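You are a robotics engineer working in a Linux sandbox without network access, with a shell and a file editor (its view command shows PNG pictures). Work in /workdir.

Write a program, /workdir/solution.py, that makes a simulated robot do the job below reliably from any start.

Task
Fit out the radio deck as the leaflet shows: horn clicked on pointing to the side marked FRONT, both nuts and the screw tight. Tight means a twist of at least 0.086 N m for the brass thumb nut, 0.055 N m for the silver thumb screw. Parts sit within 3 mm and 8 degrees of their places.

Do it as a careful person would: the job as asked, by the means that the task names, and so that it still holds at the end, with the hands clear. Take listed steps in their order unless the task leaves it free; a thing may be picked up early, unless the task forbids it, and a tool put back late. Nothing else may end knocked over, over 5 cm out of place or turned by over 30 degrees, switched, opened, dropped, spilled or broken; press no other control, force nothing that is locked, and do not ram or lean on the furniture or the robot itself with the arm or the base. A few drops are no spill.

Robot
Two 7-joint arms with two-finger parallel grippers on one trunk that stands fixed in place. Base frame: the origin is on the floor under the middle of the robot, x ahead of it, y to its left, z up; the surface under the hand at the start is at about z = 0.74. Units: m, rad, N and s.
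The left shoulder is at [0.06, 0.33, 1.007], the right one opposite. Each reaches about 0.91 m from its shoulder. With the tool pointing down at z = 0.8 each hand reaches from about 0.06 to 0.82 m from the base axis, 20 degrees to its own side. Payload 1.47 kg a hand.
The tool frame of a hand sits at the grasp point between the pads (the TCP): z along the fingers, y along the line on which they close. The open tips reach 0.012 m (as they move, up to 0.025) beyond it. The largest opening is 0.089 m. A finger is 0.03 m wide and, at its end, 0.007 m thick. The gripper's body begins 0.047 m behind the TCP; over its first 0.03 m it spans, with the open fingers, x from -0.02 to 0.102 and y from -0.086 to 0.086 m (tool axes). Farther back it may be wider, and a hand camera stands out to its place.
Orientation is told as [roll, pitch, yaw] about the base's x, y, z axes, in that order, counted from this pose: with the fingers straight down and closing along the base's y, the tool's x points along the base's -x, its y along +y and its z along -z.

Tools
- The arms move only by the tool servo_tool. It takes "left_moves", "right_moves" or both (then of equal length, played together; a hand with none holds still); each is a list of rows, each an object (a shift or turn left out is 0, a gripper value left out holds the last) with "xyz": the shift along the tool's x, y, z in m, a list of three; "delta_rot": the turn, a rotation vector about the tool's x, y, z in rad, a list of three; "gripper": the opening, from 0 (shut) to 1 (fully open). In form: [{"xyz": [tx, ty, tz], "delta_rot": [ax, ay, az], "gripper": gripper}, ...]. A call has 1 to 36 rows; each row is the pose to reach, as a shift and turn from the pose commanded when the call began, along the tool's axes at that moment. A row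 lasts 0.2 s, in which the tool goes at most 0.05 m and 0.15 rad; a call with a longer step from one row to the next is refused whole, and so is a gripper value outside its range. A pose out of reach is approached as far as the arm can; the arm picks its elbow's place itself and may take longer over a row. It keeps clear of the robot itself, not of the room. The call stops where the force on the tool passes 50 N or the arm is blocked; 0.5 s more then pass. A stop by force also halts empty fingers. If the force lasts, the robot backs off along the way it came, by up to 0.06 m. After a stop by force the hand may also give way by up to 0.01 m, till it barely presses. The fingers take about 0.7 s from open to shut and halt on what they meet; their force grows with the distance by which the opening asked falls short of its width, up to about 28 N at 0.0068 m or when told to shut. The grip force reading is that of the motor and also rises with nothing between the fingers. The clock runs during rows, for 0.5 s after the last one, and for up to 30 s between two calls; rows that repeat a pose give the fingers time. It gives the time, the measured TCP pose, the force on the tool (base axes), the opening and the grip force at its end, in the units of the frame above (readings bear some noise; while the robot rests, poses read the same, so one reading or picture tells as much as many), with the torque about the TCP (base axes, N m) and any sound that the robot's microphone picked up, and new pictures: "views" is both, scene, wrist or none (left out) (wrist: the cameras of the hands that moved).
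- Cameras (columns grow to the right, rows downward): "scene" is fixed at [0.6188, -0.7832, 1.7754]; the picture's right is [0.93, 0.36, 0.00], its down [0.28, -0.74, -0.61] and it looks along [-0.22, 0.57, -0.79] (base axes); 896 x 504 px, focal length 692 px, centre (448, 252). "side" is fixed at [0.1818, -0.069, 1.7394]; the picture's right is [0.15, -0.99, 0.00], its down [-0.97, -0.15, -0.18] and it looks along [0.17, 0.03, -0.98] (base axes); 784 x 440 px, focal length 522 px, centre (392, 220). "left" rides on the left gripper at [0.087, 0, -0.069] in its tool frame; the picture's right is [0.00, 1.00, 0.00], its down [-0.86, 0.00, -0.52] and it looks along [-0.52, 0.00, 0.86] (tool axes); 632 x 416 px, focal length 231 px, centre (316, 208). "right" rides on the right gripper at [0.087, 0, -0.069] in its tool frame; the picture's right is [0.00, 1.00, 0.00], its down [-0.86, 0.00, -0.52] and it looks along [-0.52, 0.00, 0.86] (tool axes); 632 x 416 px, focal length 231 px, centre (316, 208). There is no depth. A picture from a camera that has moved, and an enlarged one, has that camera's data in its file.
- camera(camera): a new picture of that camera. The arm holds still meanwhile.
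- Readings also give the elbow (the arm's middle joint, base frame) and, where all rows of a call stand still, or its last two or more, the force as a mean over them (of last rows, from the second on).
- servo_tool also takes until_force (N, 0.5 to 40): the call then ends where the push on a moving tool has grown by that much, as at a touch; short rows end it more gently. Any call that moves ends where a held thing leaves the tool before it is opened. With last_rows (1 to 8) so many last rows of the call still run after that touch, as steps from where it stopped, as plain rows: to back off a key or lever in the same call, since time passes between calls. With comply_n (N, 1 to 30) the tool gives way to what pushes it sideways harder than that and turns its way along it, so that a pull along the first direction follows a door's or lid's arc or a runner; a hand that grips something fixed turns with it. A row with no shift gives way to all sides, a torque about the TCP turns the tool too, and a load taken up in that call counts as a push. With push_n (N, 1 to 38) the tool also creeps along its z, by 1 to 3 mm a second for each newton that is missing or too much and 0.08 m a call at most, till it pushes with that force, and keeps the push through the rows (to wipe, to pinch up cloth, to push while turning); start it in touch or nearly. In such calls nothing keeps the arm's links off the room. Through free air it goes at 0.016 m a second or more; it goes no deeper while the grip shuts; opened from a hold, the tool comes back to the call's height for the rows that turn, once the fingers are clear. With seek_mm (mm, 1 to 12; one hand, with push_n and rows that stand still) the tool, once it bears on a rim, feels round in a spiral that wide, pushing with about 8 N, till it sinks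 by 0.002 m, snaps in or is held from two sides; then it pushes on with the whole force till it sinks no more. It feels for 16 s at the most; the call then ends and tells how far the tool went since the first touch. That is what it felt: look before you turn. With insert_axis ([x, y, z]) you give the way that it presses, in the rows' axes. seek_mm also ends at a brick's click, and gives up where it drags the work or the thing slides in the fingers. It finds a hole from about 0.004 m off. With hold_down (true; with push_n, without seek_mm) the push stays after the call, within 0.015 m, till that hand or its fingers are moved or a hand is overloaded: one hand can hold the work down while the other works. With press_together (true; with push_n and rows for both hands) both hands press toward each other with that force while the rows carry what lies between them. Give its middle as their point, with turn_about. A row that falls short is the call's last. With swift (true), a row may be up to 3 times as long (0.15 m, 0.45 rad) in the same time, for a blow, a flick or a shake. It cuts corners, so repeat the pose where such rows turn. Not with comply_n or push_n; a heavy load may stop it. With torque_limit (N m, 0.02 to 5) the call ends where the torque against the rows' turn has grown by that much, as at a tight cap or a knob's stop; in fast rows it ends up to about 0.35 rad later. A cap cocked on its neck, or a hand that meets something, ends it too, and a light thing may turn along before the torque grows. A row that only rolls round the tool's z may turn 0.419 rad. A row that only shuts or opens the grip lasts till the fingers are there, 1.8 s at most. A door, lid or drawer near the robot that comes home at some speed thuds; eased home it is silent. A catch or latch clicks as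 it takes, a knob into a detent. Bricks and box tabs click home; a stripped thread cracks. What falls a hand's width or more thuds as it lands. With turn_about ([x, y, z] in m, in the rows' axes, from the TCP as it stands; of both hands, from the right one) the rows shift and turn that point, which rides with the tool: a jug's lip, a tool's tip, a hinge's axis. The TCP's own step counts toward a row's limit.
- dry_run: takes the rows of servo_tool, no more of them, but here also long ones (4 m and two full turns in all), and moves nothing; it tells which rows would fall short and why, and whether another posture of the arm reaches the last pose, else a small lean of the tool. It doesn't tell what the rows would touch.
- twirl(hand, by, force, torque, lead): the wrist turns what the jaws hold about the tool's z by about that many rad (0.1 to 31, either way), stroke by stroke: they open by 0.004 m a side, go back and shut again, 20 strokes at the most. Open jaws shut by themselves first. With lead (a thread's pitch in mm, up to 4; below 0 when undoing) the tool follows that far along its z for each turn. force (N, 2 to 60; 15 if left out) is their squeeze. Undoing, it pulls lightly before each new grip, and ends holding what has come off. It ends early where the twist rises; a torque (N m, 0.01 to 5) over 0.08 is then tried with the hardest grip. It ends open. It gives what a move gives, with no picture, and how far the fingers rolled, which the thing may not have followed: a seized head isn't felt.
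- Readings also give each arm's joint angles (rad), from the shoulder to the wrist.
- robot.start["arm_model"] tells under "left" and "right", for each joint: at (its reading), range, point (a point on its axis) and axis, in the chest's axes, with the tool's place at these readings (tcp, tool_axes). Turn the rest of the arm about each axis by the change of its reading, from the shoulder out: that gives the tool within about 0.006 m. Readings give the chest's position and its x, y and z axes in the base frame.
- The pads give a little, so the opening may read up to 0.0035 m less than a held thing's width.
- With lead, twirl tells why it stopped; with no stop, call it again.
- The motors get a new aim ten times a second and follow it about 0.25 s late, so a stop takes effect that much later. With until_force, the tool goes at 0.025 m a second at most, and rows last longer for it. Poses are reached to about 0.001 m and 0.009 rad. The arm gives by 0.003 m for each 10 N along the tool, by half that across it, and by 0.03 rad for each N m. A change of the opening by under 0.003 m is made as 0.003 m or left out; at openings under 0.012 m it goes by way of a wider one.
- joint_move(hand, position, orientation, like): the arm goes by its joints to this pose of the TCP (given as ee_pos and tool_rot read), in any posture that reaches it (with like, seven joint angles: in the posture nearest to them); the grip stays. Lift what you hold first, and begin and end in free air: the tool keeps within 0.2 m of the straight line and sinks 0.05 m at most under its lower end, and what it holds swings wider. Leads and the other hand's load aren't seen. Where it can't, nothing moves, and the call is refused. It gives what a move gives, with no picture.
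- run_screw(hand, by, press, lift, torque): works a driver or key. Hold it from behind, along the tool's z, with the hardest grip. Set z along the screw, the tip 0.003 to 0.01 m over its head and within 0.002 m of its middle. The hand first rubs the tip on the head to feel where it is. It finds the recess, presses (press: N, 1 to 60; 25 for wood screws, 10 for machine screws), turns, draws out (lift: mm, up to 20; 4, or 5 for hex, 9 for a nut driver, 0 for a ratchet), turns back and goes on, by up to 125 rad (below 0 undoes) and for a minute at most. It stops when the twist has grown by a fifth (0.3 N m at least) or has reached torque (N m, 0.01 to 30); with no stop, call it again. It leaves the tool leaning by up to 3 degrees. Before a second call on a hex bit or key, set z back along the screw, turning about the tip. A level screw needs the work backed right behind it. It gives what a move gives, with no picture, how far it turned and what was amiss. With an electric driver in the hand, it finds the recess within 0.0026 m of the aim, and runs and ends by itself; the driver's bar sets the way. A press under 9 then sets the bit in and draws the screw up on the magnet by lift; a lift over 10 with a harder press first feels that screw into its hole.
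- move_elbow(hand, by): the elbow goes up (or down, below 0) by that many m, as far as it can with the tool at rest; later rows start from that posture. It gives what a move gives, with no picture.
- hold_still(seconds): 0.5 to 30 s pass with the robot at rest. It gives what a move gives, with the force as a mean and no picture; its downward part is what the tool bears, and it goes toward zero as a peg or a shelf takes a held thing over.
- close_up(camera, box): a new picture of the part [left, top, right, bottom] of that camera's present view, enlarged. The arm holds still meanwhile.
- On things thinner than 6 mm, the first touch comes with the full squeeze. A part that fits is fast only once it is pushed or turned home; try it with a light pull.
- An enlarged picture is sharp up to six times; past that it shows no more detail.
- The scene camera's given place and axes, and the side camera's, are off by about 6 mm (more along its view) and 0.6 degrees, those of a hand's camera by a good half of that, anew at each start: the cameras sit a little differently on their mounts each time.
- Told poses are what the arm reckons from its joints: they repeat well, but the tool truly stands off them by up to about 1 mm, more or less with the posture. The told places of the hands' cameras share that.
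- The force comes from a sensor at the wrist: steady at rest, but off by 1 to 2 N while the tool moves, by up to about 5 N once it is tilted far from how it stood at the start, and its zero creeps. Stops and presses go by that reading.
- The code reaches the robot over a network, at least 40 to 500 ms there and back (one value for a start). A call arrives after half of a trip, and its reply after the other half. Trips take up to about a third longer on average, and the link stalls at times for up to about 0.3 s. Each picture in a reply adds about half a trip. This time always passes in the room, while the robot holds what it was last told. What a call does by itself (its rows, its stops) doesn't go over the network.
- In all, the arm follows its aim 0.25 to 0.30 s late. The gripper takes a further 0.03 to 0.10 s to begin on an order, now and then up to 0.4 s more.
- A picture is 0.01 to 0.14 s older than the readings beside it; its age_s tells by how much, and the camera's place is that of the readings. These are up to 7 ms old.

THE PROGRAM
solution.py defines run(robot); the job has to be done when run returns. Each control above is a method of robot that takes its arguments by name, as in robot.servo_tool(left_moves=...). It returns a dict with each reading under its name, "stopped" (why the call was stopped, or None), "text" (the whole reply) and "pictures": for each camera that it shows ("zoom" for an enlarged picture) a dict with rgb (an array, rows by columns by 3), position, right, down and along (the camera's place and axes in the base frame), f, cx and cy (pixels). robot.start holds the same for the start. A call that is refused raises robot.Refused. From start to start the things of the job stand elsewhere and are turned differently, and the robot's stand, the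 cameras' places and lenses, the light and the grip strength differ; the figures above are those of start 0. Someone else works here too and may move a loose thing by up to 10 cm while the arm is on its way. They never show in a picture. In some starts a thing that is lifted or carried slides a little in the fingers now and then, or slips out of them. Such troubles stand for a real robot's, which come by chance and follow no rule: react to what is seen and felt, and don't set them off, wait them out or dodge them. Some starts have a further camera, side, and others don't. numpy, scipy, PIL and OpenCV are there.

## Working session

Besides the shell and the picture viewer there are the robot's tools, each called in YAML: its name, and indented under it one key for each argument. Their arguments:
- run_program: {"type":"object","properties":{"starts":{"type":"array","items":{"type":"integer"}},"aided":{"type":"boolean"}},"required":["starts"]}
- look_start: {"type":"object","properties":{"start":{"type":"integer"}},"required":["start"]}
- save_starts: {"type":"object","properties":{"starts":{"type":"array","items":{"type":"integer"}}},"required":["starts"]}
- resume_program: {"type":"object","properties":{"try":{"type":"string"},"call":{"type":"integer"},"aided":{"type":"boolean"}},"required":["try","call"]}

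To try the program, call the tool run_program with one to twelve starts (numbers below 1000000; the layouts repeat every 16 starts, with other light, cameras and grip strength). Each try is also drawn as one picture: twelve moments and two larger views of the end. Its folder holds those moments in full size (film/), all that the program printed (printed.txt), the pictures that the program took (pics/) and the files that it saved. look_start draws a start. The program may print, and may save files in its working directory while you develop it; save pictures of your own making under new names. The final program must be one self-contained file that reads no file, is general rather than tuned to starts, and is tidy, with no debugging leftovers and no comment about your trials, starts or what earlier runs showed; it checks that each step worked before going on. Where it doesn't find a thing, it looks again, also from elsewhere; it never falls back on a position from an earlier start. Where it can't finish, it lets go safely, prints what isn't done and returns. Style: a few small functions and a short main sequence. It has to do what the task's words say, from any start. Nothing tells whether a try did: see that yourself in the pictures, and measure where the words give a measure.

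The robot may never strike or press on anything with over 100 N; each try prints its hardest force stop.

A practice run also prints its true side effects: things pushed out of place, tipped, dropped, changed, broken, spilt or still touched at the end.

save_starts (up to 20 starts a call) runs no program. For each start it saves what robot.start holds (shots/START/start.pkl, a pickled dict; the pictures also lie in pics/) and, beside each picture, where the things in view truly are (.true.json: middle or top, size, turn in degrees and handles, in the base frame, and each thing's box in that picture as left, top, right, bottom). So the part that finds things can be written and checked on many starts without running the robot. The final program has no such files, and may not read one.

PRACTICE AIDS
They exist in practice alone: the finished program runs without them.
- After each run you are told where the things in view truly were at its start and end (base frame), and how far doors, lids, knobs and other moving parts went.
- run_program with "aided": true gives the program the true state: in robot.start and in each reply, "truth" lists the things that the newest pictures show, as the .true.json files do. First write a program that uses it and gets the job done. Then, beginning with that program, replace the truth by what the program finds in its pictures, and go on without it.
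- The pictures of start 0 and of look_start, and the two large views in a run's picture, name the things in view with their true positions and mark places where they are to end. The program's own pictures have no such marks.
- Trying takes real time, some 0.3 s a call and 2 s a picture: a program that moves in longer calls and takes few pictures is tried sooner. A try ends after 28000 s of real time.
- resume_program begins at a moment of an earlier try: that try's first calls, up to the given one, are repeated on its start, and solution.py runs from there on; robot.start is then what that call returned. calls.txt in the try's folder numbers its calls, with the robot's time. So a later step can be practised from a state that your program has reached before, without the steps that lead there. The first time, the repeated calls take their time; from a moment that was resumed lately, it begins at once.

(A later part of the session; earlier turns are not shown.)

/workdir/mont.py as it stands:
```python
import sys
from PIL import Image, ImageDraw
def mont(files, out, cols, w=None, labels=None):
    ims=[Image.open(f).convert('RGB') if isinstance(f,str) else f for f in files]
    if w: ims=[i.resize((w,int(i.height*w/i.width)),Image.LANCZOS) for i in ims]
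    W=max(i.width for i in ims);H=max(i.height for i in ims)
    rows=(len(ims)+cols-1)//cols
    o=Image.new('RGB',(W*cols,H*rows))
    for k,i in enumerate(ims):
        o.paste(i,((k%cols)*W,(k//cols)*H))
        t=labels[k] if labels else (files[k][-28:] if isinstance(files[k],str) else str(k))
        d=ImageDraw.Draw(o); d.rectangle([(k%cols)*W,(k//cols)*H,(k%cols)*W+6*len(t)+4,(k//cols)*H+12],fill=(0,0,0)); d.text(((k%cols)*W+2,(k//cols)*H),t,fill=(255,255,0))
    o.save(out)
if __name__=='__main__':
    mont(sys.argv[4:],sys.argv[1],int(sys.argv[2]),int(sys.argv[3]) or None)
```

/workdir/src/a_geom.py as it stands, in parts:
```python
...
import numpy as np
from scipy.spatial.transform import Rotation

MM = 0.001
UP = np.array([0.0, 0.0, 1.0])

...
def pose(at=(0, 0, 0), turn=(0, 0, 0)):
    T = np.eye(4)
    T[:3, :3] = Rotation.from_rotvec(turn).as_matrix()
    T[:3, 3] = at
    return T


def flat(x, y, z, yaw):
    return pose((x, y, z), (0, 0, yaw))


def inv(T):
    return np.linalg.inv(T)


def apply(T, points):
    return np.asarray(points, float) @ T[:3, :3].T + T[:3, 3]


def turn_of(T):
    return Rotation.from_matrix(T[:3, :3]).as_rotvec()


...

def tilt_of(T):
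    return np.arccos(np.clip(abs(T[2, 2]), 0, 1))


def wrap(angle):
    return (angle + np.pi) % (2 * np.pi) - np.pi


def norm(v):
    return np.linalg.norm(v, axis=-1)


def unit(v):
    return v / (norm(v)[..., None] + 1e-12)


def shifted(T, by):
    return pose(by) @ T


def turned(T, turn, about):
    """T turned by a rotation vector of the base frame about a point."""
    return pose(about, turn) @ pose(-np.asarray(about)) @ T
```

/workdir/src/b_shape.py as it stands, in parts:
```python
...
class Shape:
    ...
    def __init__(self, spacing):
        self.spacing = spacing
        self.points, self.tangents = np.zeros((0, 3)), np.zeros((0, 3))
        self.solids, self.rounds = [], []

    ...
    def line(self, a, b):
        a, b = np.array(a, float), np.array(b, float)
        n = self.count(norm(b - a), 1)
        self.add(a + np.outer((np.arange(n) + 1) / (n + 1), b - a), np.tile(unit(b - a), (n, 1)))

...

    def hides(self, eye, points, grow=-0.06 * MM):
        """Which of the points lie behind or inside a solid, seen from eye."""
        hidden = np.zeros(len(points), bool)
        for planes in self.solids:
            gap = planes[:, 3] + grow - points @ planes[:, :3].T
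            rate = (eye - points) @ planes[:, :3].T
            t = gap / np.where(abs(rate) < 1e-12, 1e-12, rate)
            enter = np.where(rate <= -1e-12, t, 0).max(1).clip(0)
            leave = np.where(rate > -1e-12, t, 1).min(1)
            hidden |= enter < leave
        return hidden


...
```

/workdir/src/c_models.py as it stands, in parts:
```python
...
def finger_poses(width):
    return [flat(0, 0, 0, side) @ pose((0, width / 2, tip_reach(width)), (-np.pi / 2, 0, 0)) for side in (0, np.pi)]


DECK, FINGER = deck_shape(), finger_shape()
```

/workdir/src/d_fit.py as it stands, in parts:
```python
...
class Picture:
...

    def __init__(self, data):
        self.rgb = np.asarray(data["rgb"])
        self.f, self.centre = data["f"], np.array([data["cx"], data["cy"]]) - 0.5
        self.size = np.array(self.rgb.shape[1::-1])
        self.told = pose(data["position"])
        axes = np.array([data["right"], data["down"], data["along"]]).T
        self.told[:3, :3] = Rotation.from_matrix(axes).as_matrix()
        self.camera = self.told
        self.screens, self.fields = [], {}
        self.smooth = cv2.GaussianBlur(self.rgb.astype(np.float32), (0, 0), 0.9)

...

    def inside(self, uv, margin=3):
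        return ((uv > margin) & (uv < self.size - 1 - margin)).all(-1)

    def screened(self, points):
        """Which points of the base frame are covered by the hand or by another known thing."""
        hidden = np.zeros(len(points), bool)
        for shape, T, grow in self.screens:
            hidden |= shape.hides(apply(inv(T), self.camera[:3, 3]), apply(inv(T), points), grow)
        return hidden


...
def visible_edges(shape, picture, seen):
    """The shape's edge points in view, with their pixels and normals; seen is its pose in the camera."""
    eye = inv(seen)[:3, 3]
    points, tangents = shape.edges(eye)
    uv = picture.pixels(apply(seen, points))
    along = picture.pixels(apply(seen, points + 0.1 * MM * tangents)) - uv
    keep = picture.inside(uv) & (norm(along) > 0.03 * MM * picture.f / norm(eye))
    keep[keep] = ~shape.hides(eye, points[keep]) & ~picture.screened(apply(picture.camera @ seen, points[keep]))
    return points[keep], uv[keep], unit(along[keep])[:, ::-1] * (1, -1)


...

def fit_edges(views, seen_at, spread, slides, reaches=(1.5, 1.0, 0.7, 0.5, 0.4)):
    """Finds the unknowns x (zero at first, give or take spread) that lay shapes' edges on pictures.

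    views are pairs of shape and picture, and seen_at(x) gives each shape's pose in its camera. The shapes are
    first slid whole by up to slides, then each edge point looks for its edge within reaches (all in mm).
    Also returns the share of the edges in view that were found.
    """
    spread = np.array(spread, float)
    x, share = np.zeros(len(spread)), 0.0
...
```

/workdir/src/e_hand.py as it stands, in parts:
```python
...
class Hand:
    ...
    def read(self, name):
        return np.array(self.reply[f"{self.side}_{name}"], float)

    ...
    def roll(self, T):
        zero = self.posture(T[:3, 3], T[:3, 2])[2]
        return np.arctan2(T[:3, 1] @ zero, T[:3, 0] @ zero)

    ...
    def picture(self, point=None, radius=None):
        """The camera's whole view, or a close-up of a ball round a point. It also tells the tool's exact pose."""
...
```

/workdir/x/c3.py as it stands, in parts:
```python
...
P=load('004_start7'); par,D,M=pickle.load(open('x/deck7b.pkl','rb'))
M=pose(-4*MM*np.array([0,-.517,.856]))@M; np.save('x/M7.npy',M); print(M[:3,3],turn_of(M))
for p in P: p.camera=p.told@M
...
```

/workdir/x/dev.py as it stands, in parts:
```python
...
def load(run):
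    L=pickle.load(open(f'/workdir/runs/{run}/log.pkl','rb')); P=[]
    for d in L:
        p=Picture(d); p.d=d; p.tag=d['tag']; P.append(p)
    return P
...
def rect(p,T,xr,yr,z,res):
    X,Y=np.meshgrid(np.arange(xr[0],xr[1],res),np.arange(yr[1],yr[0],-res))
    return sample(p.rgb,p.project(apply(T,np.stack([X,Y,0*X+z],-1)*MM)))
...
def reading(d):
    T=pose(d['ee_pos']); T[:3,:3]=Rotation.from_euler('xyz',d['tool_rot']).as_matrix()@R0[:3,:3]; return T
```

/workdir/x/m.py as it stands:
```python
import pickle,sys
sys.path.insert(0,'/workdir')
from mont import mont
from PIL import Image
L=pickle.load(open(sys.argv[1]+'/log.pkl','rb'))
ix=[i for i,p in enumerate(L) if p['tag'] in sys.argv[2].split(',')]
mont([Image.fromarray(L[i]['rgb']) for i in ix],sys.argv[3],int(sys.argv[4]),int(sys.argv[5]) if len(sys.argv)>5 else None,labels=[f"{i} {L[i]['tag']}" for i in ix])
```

View /workdir/v/a.png

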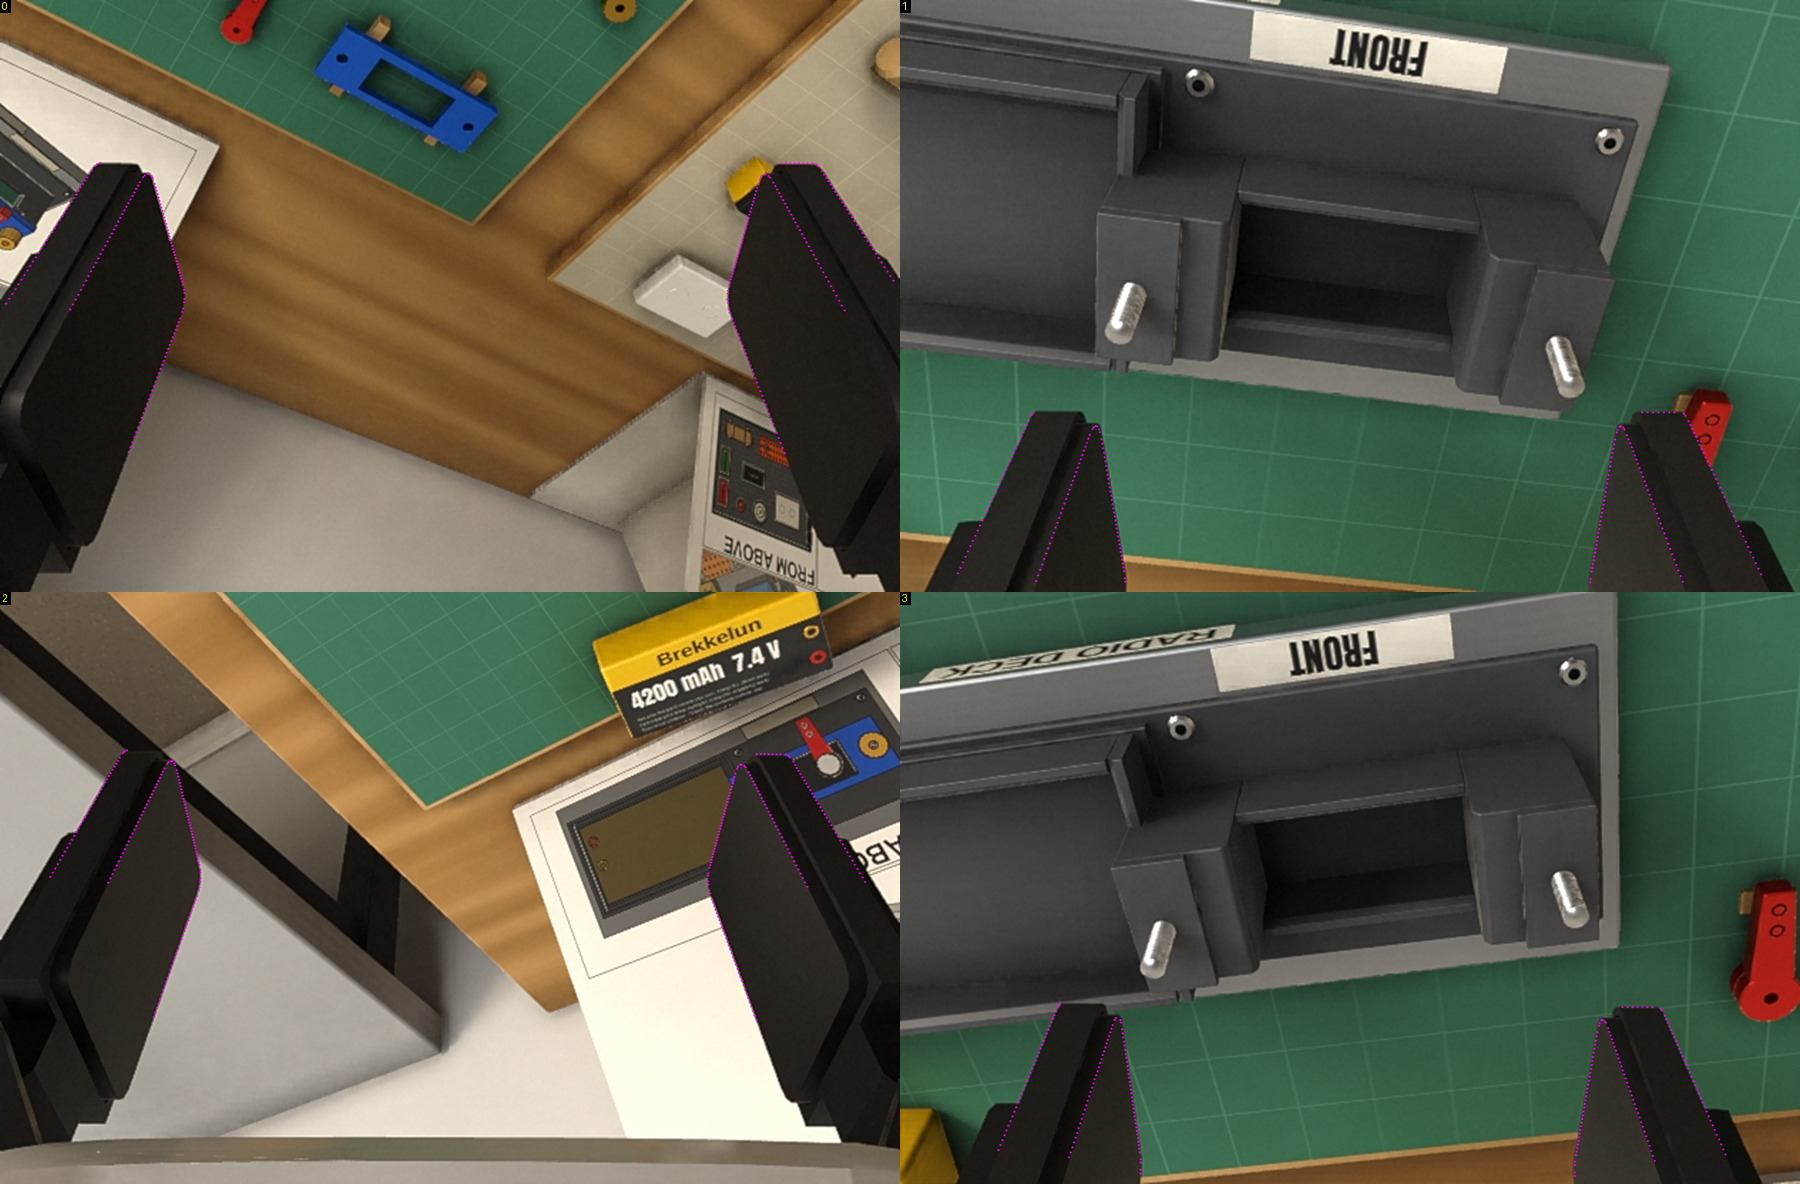

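```bash
cd /workdir && cat > x/c7.py <<'E'
exec(open('x/dev.py').read())
import time,copy
P=load('006_start0')
D0=flat(.463,-.046,.75,-np.pi/2+.01)
for side in('left','right'):
    Q=[p for p in P if p.d['hand']==side]
    Ms=[inv(reading(p.d))@p.told for p in Q]
    M=pose(np.mean([m[:3,3] for m in Ms],0),np.mean([turn_of(m) for m in Ms],0))
    C=[p for p in Q if p.tag=='cal']; Fp=[p for p in Q if p.tag=='fingers']+C[:1]
    fv=[(copy.copy(p),F) for p in Fp for F in finger_poses(p.d['grip_width'])]
    for p in C: p.screens=[(FINGER,p.told@inv(M)@T,3*MM) for T in finger_poses(p.d['grip_width'])]
    def seen(x):
        fix=pose(x[:3],x[3:6]); D=D0@pose(x[6:9],x[9:12]); S=np.diag([1+x[18],1+x[18],1,1])
        return [S@inv(p.told@fix)@D for p in C]+[S@inv(M@fix)@pose(x[12:15],x[15:18])@F for p,F in fv]
    for sl,nm in(([.0005]*3+[.002]*3+[1e-6],'tight'),([.003]*3+[.01]*3+[1e-6],'loose'),([.0005]*3+[.002]*3+[.02],'tight f'),([.003]*3+[.01]*3+[.02],'loose f')):
        x,sh=fit_edges([(DECK,p) for p in C]+[(FINGER,p) for p,F in fv],seen,[.004]*3+[.008]*3+[.01,.01,.003,.002,.002,.03]+sl,[10,5,2.5,2.5],(2,1.5,1.5,1,1,1,.7,.7,.5,.4))
        print(side,nm,'fix',(x[:6]*1e3).round(2),'deck',(D0@pose(x[6:9],x[9:12]))[:3,3],x[9:12],'slack',(x[12:]*1e3).round(2),round(sh,3))
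    for p,s0 in zip(C,seen(x)):
        y,s=fit_edges([(DECK,p)],lambda y:[s0@pose(y[:3],y[3:])],[.001]*3+[.002]*3,[]);print('   ',y*1e3,s)
E
python x/c7.py
```

```text
left tight fix [-0.9   2.16  0.65  5.26  1.65 -0.09] deck [ 0.4614 -0.0503  0.7507] [ 0.0008 -0.0002 -0.0099] slack [ 0.05  0.19 -0.02 -0.84 -0.19  0.32 -0.  ] 0.77
left loose fix [-0.68  2.24  0.48  5.18  0.27  2.61] deck [ 0.4612 -0.0503  0.7509] [ 0.0007 -0.0002 -0.013 ] slack [ 0.06  0.15 -0.23 -3.33 -2.58  2.65  0.  ] 0.769
left tight f fix [-0.91  2.16  0.7   5.26  1.7  -0.11] deck [ 0.4614 -0.0503  0.7507] [ 0.0007 -0.0002 -0.0099] slack [ 0.04  0.19 -0.02 -0.85 -0.2   0.32 -0.4 ] 0.769
left loose f fix [-0.68  2.23  0.43  5.16  0.25  2.62] deck [ 0.4612 -0.0503  0.7509] [ 0.0007 -0.0002 -0.013 ] slack [ 0.08  0.15 -0.23 -3.36 -2.59  2.67  0.36] 0.77
    [-0.2375  0.2201 -0.2094  0.8686  0.5828 -0.0115] 0.8363636363636363
    [ 0.2763 -0.0373  0.4217 -0.5185 -0.7224  0.4819] 0.8281893004115226
    [ 0.0504  0.1275  0.1159  1.3494 -0.9938 -0.3821] 0.7580385852090032
    [-0.0561 -0.0925  0.0618  1.614   0.295   0.5029] 0.7628781684382666
right tight fix [-1.57 -0.73 -8.25  0.27  3.33 -6.91] deck [ 0.4592 -0.051   0.7497] [ 0.0005  0.0005 -0.0122] slack [ 0.2  -0.33  0.1  -0.46 -0.39  0.57 -0.  ] 0.798
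right loose fix [-1.2  -1.51 -7.11 -0.13  1.16 -2.34] deck [ 0.4589 -0.051   0.7484] [ 0.0005  0.0006 -0.0173] slack [ 0.25 -0.38  1.49 -1.81 -6.11  5.69 -0.  ] 0.798
right tight f fix [-1.54 -0.59 -7.7   0.4   3.16 -6.88] deck [ 0.4592 -0.051   0.7499] [ 0.0005  0.0004 -0.0122] slack [ 0.04 -0.32  0.1  -0.45 -0.36  0.56 -4.05] 0.798
right loose f fix [-1.19 -1.41 -6.82  0.08  1.09 -2.35] deck [ 0.4589 -0.051   0.7485] [ 0.0005  0.0005 -0.0173] slack [ 0.14 -0.38  1.48 -1.79 -5.69  5.62 -2.13] 0.797
    [-0.0478  0.1801 -0.3758  0.5534  0.4709  0.2101] 0.8267363704256908
    [ 0.0984  0.0101  0.1008 -0.0174  0.2332  0.4074] 0.7705559906029757
    [-0.0622 -0.0157  0.0365  0.4339  0.2857 -0.4776] 0.789515488482923
    [ 0.2682  0.038   0.2615  0.171  -0.3533  0.2377] 0.8034623217922607
```

```bash
cd /workdir && python - <<'E'
import pickle
for r in('004_start7','005_start15'):
    L=pickle.load(open(f'runs/{r}/log.pkl','rb')); print(r,[(i,d['tag']) for i,d in enumerate(L)])
E
python x/m.py runs/004_start7 clamp,horn,screw,holder v/a.png 4 480
```

```text
004_start7 [(0, 'full'), (1, 'well'), (2, 'tray'), (3, 'full'), (4, 'well'), (5, 'tray'), (6, 'full'), (7, 'well'), (8, 'tray'), (9, 'full'), (10, 'well'), (11, 'tray'), (12, 'full'), (13, 'well'), (14, 'tray'), (15, 'full'), (16, 'well'), (17, 'tray'), (18, 'full'), (19, 'clamp'), (20, 'horn'), (21, 'nut'), (22, 'full'), (23, 'clamp'), (24, 'horn'), (25, 'nut'), (26, 'full'), (27, 'clamp'), (28, 'horn'), (29, 'nut'), (30, 'full'), (31, 'clamp'), (32, 'horn'), (33, 'nut'), (34, 'full'), (35, 'clamp'), (36, 'horn'), (37, 'nut'), (38, 'full'), (39, 'servo'), (40, 'full'), (41, 'servo'), (42, 'full'), (43, 'servo'), (44, 'full'), (45, 'servo'), (46, 'full'), (47, 'servo'), (48, 'full'), (49, 'servo'), (50, 'full'), (51, 'screw'),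 (52, 'holder'), (53, 'full'), (54, 'screw'), (55, 'holder'), (56, 'full'), (57, 'screw'), (58, 'holder'), (59, 'full'), (60, 'screw'), (61, 'holder')]
005_start15 [(0, 'full'), (1, 'well'), (2, 'tray'), (3, 'full'), (4, 'well'), (5, 'tray'), (6, 'full'), (7, 'well'), (8, 'tray'), (9, 'full'), (10, 'well'), (11, 'tray'), (12, 'full'), (13, 'pack'), (14, 'full'), (15, 'pack'), (16, 'full'), (17, 'pack'), (18, 'full'), (19, 'pack'), (20, 'full'), (21, 'screw'), (22, 'full'), (23, 'screw'), (24, 'full'), (25, 'screw'), (26, 'full'), (27, 'screw'), (28, 'fing1.00'), (29, 'fz1.00'), (30, 'fing0.70'), (31, 'fz0.70'), (32, 'fing0.53'), (33, 'fz0.53'), (34, 'fing0.34'), (35, 'fz0.34'), (36, 'fing0.17'), (37, 'fz0.17'), (38, 'fing0.00'), (39, 'fz0.00'), (40, 'touch'), (41, 'ext'), (42, 'ext'), (43, 'ext'), (44, 'ext')]
```

```bash
cd /workdir && cat > x/c8.py <<'E'
exec(open('x/dev.py').read())
P=load('004_start7'); M=np.load('x/M7.npy')
D=flat(.41,-.1,.75,-np.pi/2)
ims=[]
for i in (19,23,27,31,35):
    p=P[i]; p.camera=p.told@M
    im=rect(p,D,(-270,-110),(5,85),0,0.2).copy()
    for x in range(-270,-110,10):
        cv2.line(im,(int((x+270)*5),0),(int((x+270)*5),6),(255,255,255),1); cv2.putText(im,str(x),(int((x+270)*5)-12,18),0,.35,(255,255,255))
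    for y in range(10,85,10):
        cv2.line(im,(0,int((85-y)*5)),(6,int((85-y)*5)),(255,255,255),1); cv2.putText(im,str(y),(8,int((85-y)*5)+4),0,.35,(255,255,255))
    ims.append(Image.fromarray(im))
ims.append(Image.fromarray(np.hstack([cv2.resize(P[i].rgb,None,fx=.63,fy=.63) for i in (24,28)])))
mont(ims,'v/a.png',2)
E
python x/c8.py
```

```text
(no output)
```

View /workdir/v/a.png

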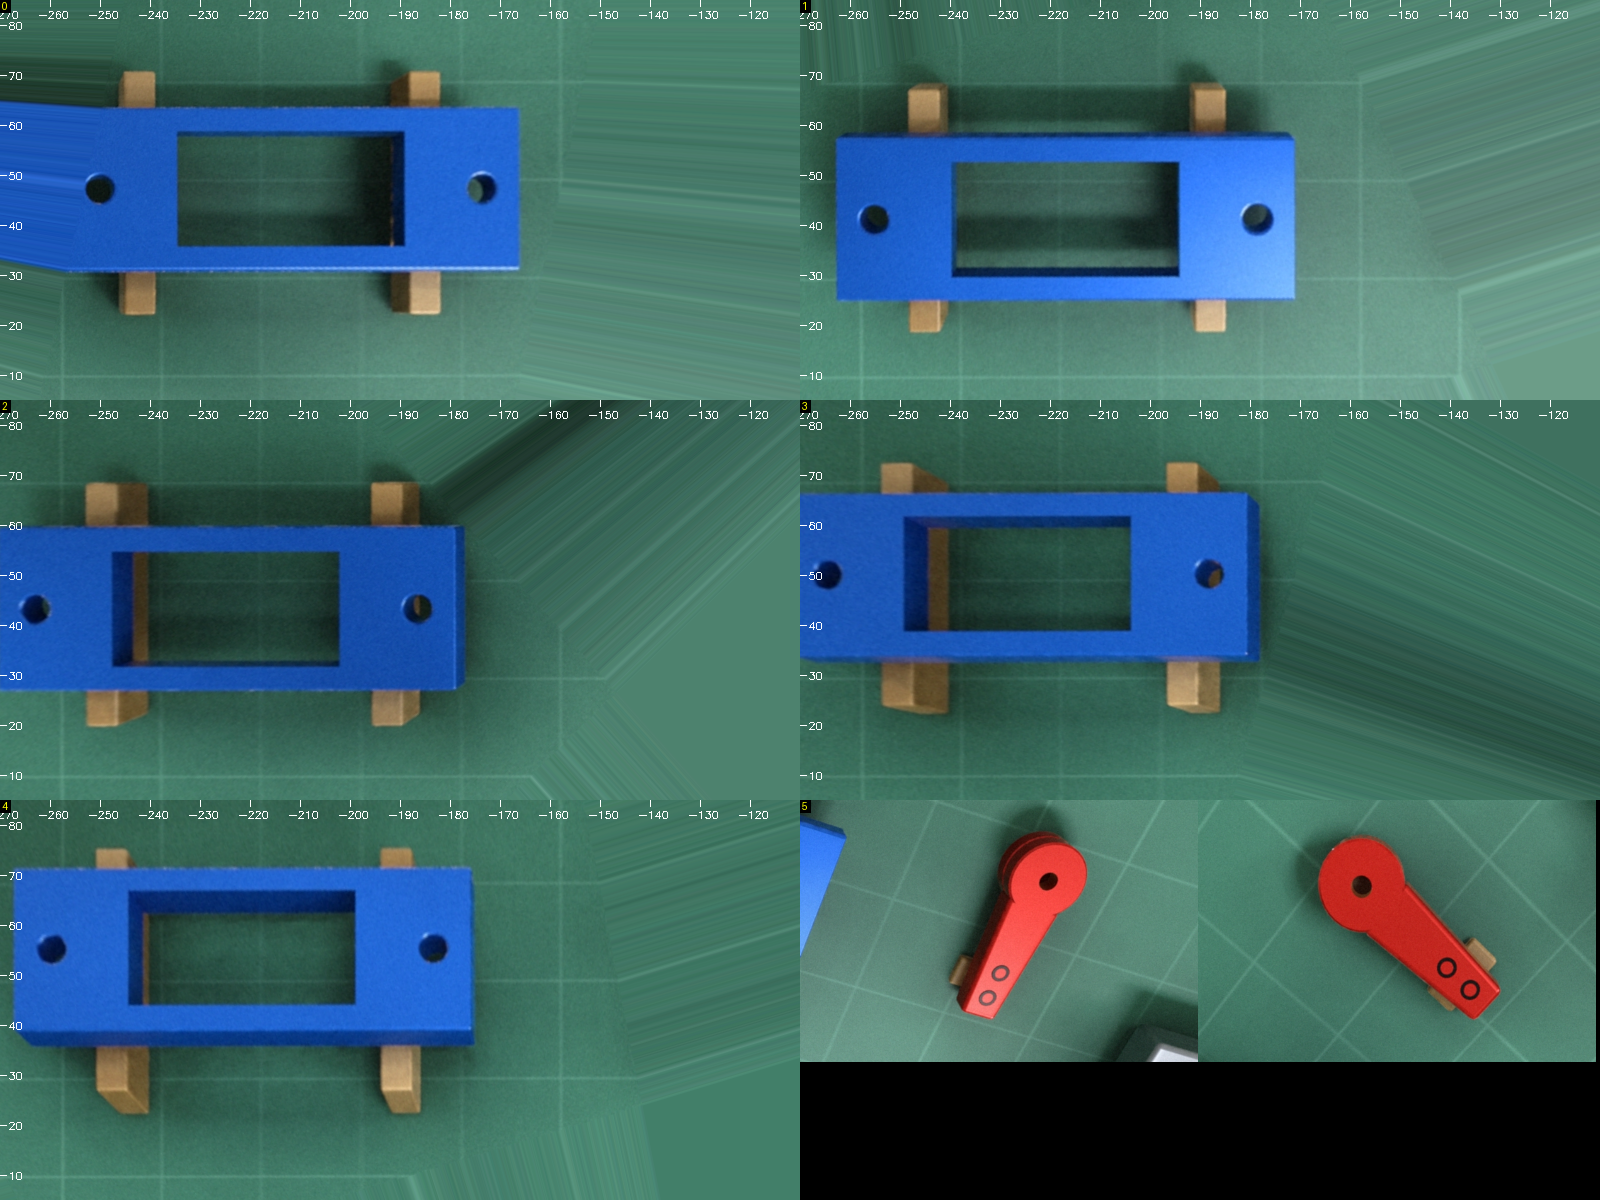

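```bash
cd /workdir && python - <<'E'
import re
s=open('src/b_shape.py').read()
s=s.replace('''    def hides(self, eye, points, grow=-0.06 * MM):
        """Which of the points lie behind or inside a solid, seen from eye."""
        hidden = np.zeros(len(points), bool)
        for planes in self.solids:
            gap = planes[:, 3] + grow - points @ planes[:, :3].T
            rate = (eye - points) @ planes[:, :3].T
            t = gap / np.where(abs(rate) < 1e-12, 1e-12, rate)
            enter = np.where(rate <= -1e-12, t, 0).max(1).clip(0)
            leave = np.where(rate > -1e-12, t, 1).min(1)
            hidden |= enter < leave
        return hidden
''','''    def depth(self, eye, points, grow=-0.06 * MM):
        """How far along the way from each point to eye (0 to 1) the last solid is left; 0 if none is met."""
        depth = np.zeros(len(points))
        for planes in self.solids:
            gap = planes[:, 3] + grow - points @ planes[:, :3].T
            rate = (eye - points) @ planes[:, :3].T
            t = gap / np.where(abs(rate) < 1e-12, 1e-12, rate)
            enter = np.where(rate <= -1e-12, t, 0).max(1).clip(0)
            leave = np.where(rate > -1e-12, t, 1).min(1)
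            depth = np.maximum(depth, leave * (enter < leave))
        return depth
''')
open('src/b_shape.py','w').write(s)
s=open('src/a_geom.py').read()
s=s.replace('''def apply(T, points):
    return np.asarray(points, float) @ T[:3, :3].T + T[:3, 3]
''','''def apply(T, points):
    return np.asarray(points, float) @ T[:3, :3].T + T[:3, 3]


def dot(a, b):
    return (a * b).sum(-1)
''')
s=s.replace('''def tilt_of(T):
    return np.arccos(np.clip(abs(T[2, 2]), 0, 1))
''','''def angle(a, b):
    return np.arccos(np.clip(dot(a, b), -1, 1))


def swing(a, b):
    """The rotation vector that takes direction a to direction b by the nearest way."""
    axis = np.cross(a, b)
    return angle(a, b) * unit(axis if norm(axis) > 1e-9 else np.cross(a, np.roll(a, 1)))
''')
s=s.replace('''def wrap(angle):
    return (angle + np.pi) % (2 * np.pi) - np.pi''','''def wrap(a):
    return (a + np.pi) % (2 * np.pi) - np.pi''')
s=s.replace('''def shifted(T, by):
    return pose(by) @ T
''','''def raised(T, by):
    return pose(by * UP) @ T
''')
s+='''

def between(a, b, step):
    """Poses from a (left out) to b by the nearest way, at most step apart."""
    by = inv(a) @ b
    n = int(max(norm(by[:3, 3]) / step, norm(turn_of(by)) / 0.13)) + 1
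    return [a @ pose(t * by[:3, 3], t * turn_of(by)) for t in np.arange(1, n + 1) / n]
'''
s=s.replace("from scipy.spatial.transform import Rotation","from scipy import ndimage\nfrom scipy.spatial.transform import Rotation")
s=s.replace("UP = np.array([0.0, 0.0, 1.0])","X, Y, UP = np.eye(3)")
open('src/a_geom.py','w').write(s)

s=open('src/d_fit.py').read()
s=s.replace("hidden |= shape.hides(apply(inv(T), self.camera[:3, 3]), apply(inv(T), points), grow)","hidden |= shape.depth(apply(inv(T), self.camera[:3, 3]), apply(inv(T), points), grow) > 0")
s=s.replace("~shape.hides(eye, points[keep]) & ~picture","(shape.depth(eye, points[keep]) == 0) & ~picture")
s=s.replace('''    def __init__(self, data):
        self.rgb''','''    def __init__(self, data, frame=np.eye(4)):
        self.rgb''')
s=s.replace("self.camera = self.told\n","self.camera = self.told = frame @ self.told\n")
s=s.replace("Which points of the base frame are covered","Which points are covered")
s=s.replace('''    def inside(self''','''    def at_height(self, uv, z):
        """Where the rays through these pixels meet a level."""
        rays = np.concatenate([(uv - self.centre) / self.f, np.ones_like(uv[..., :1])], -1) @ self.camera[:3, :3].T
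        return self.camera[:3, 3] + rays * (z - self.camera[2, 3]) / np.minimum(rays[..., 2:], -1e-3)

    def inside(self''')
s=s.replace("reaches=(1.5, 1.0, 0.7, 0.5, 0.4)","reaches=(1.5, 1.5, 1.0, 1.0, 0.7, 0.5, 0.4)")
s+='''

def fit_pose(shape, picture, guess, spread, slides, **options):
    """A shape's pose near a guess, and the share of its edges found; spread is along and about the world's axes."""
    middle = apply(guess, shape.points.mean(0))

    def moved(x):
        return pose(x[:3]) @ turned(guess, x[3:], middle)
    x, share = fit_edges([(shape, picture)], lambda x: [inv(picture.camera) @ moved(x)], spread, slides, **options)
    return moved(x), share
'''
open('src/d_fit.py','w').write(s)
E
grep -n "tilt_of\|shifted" src/*
```

```text
(no output)
```

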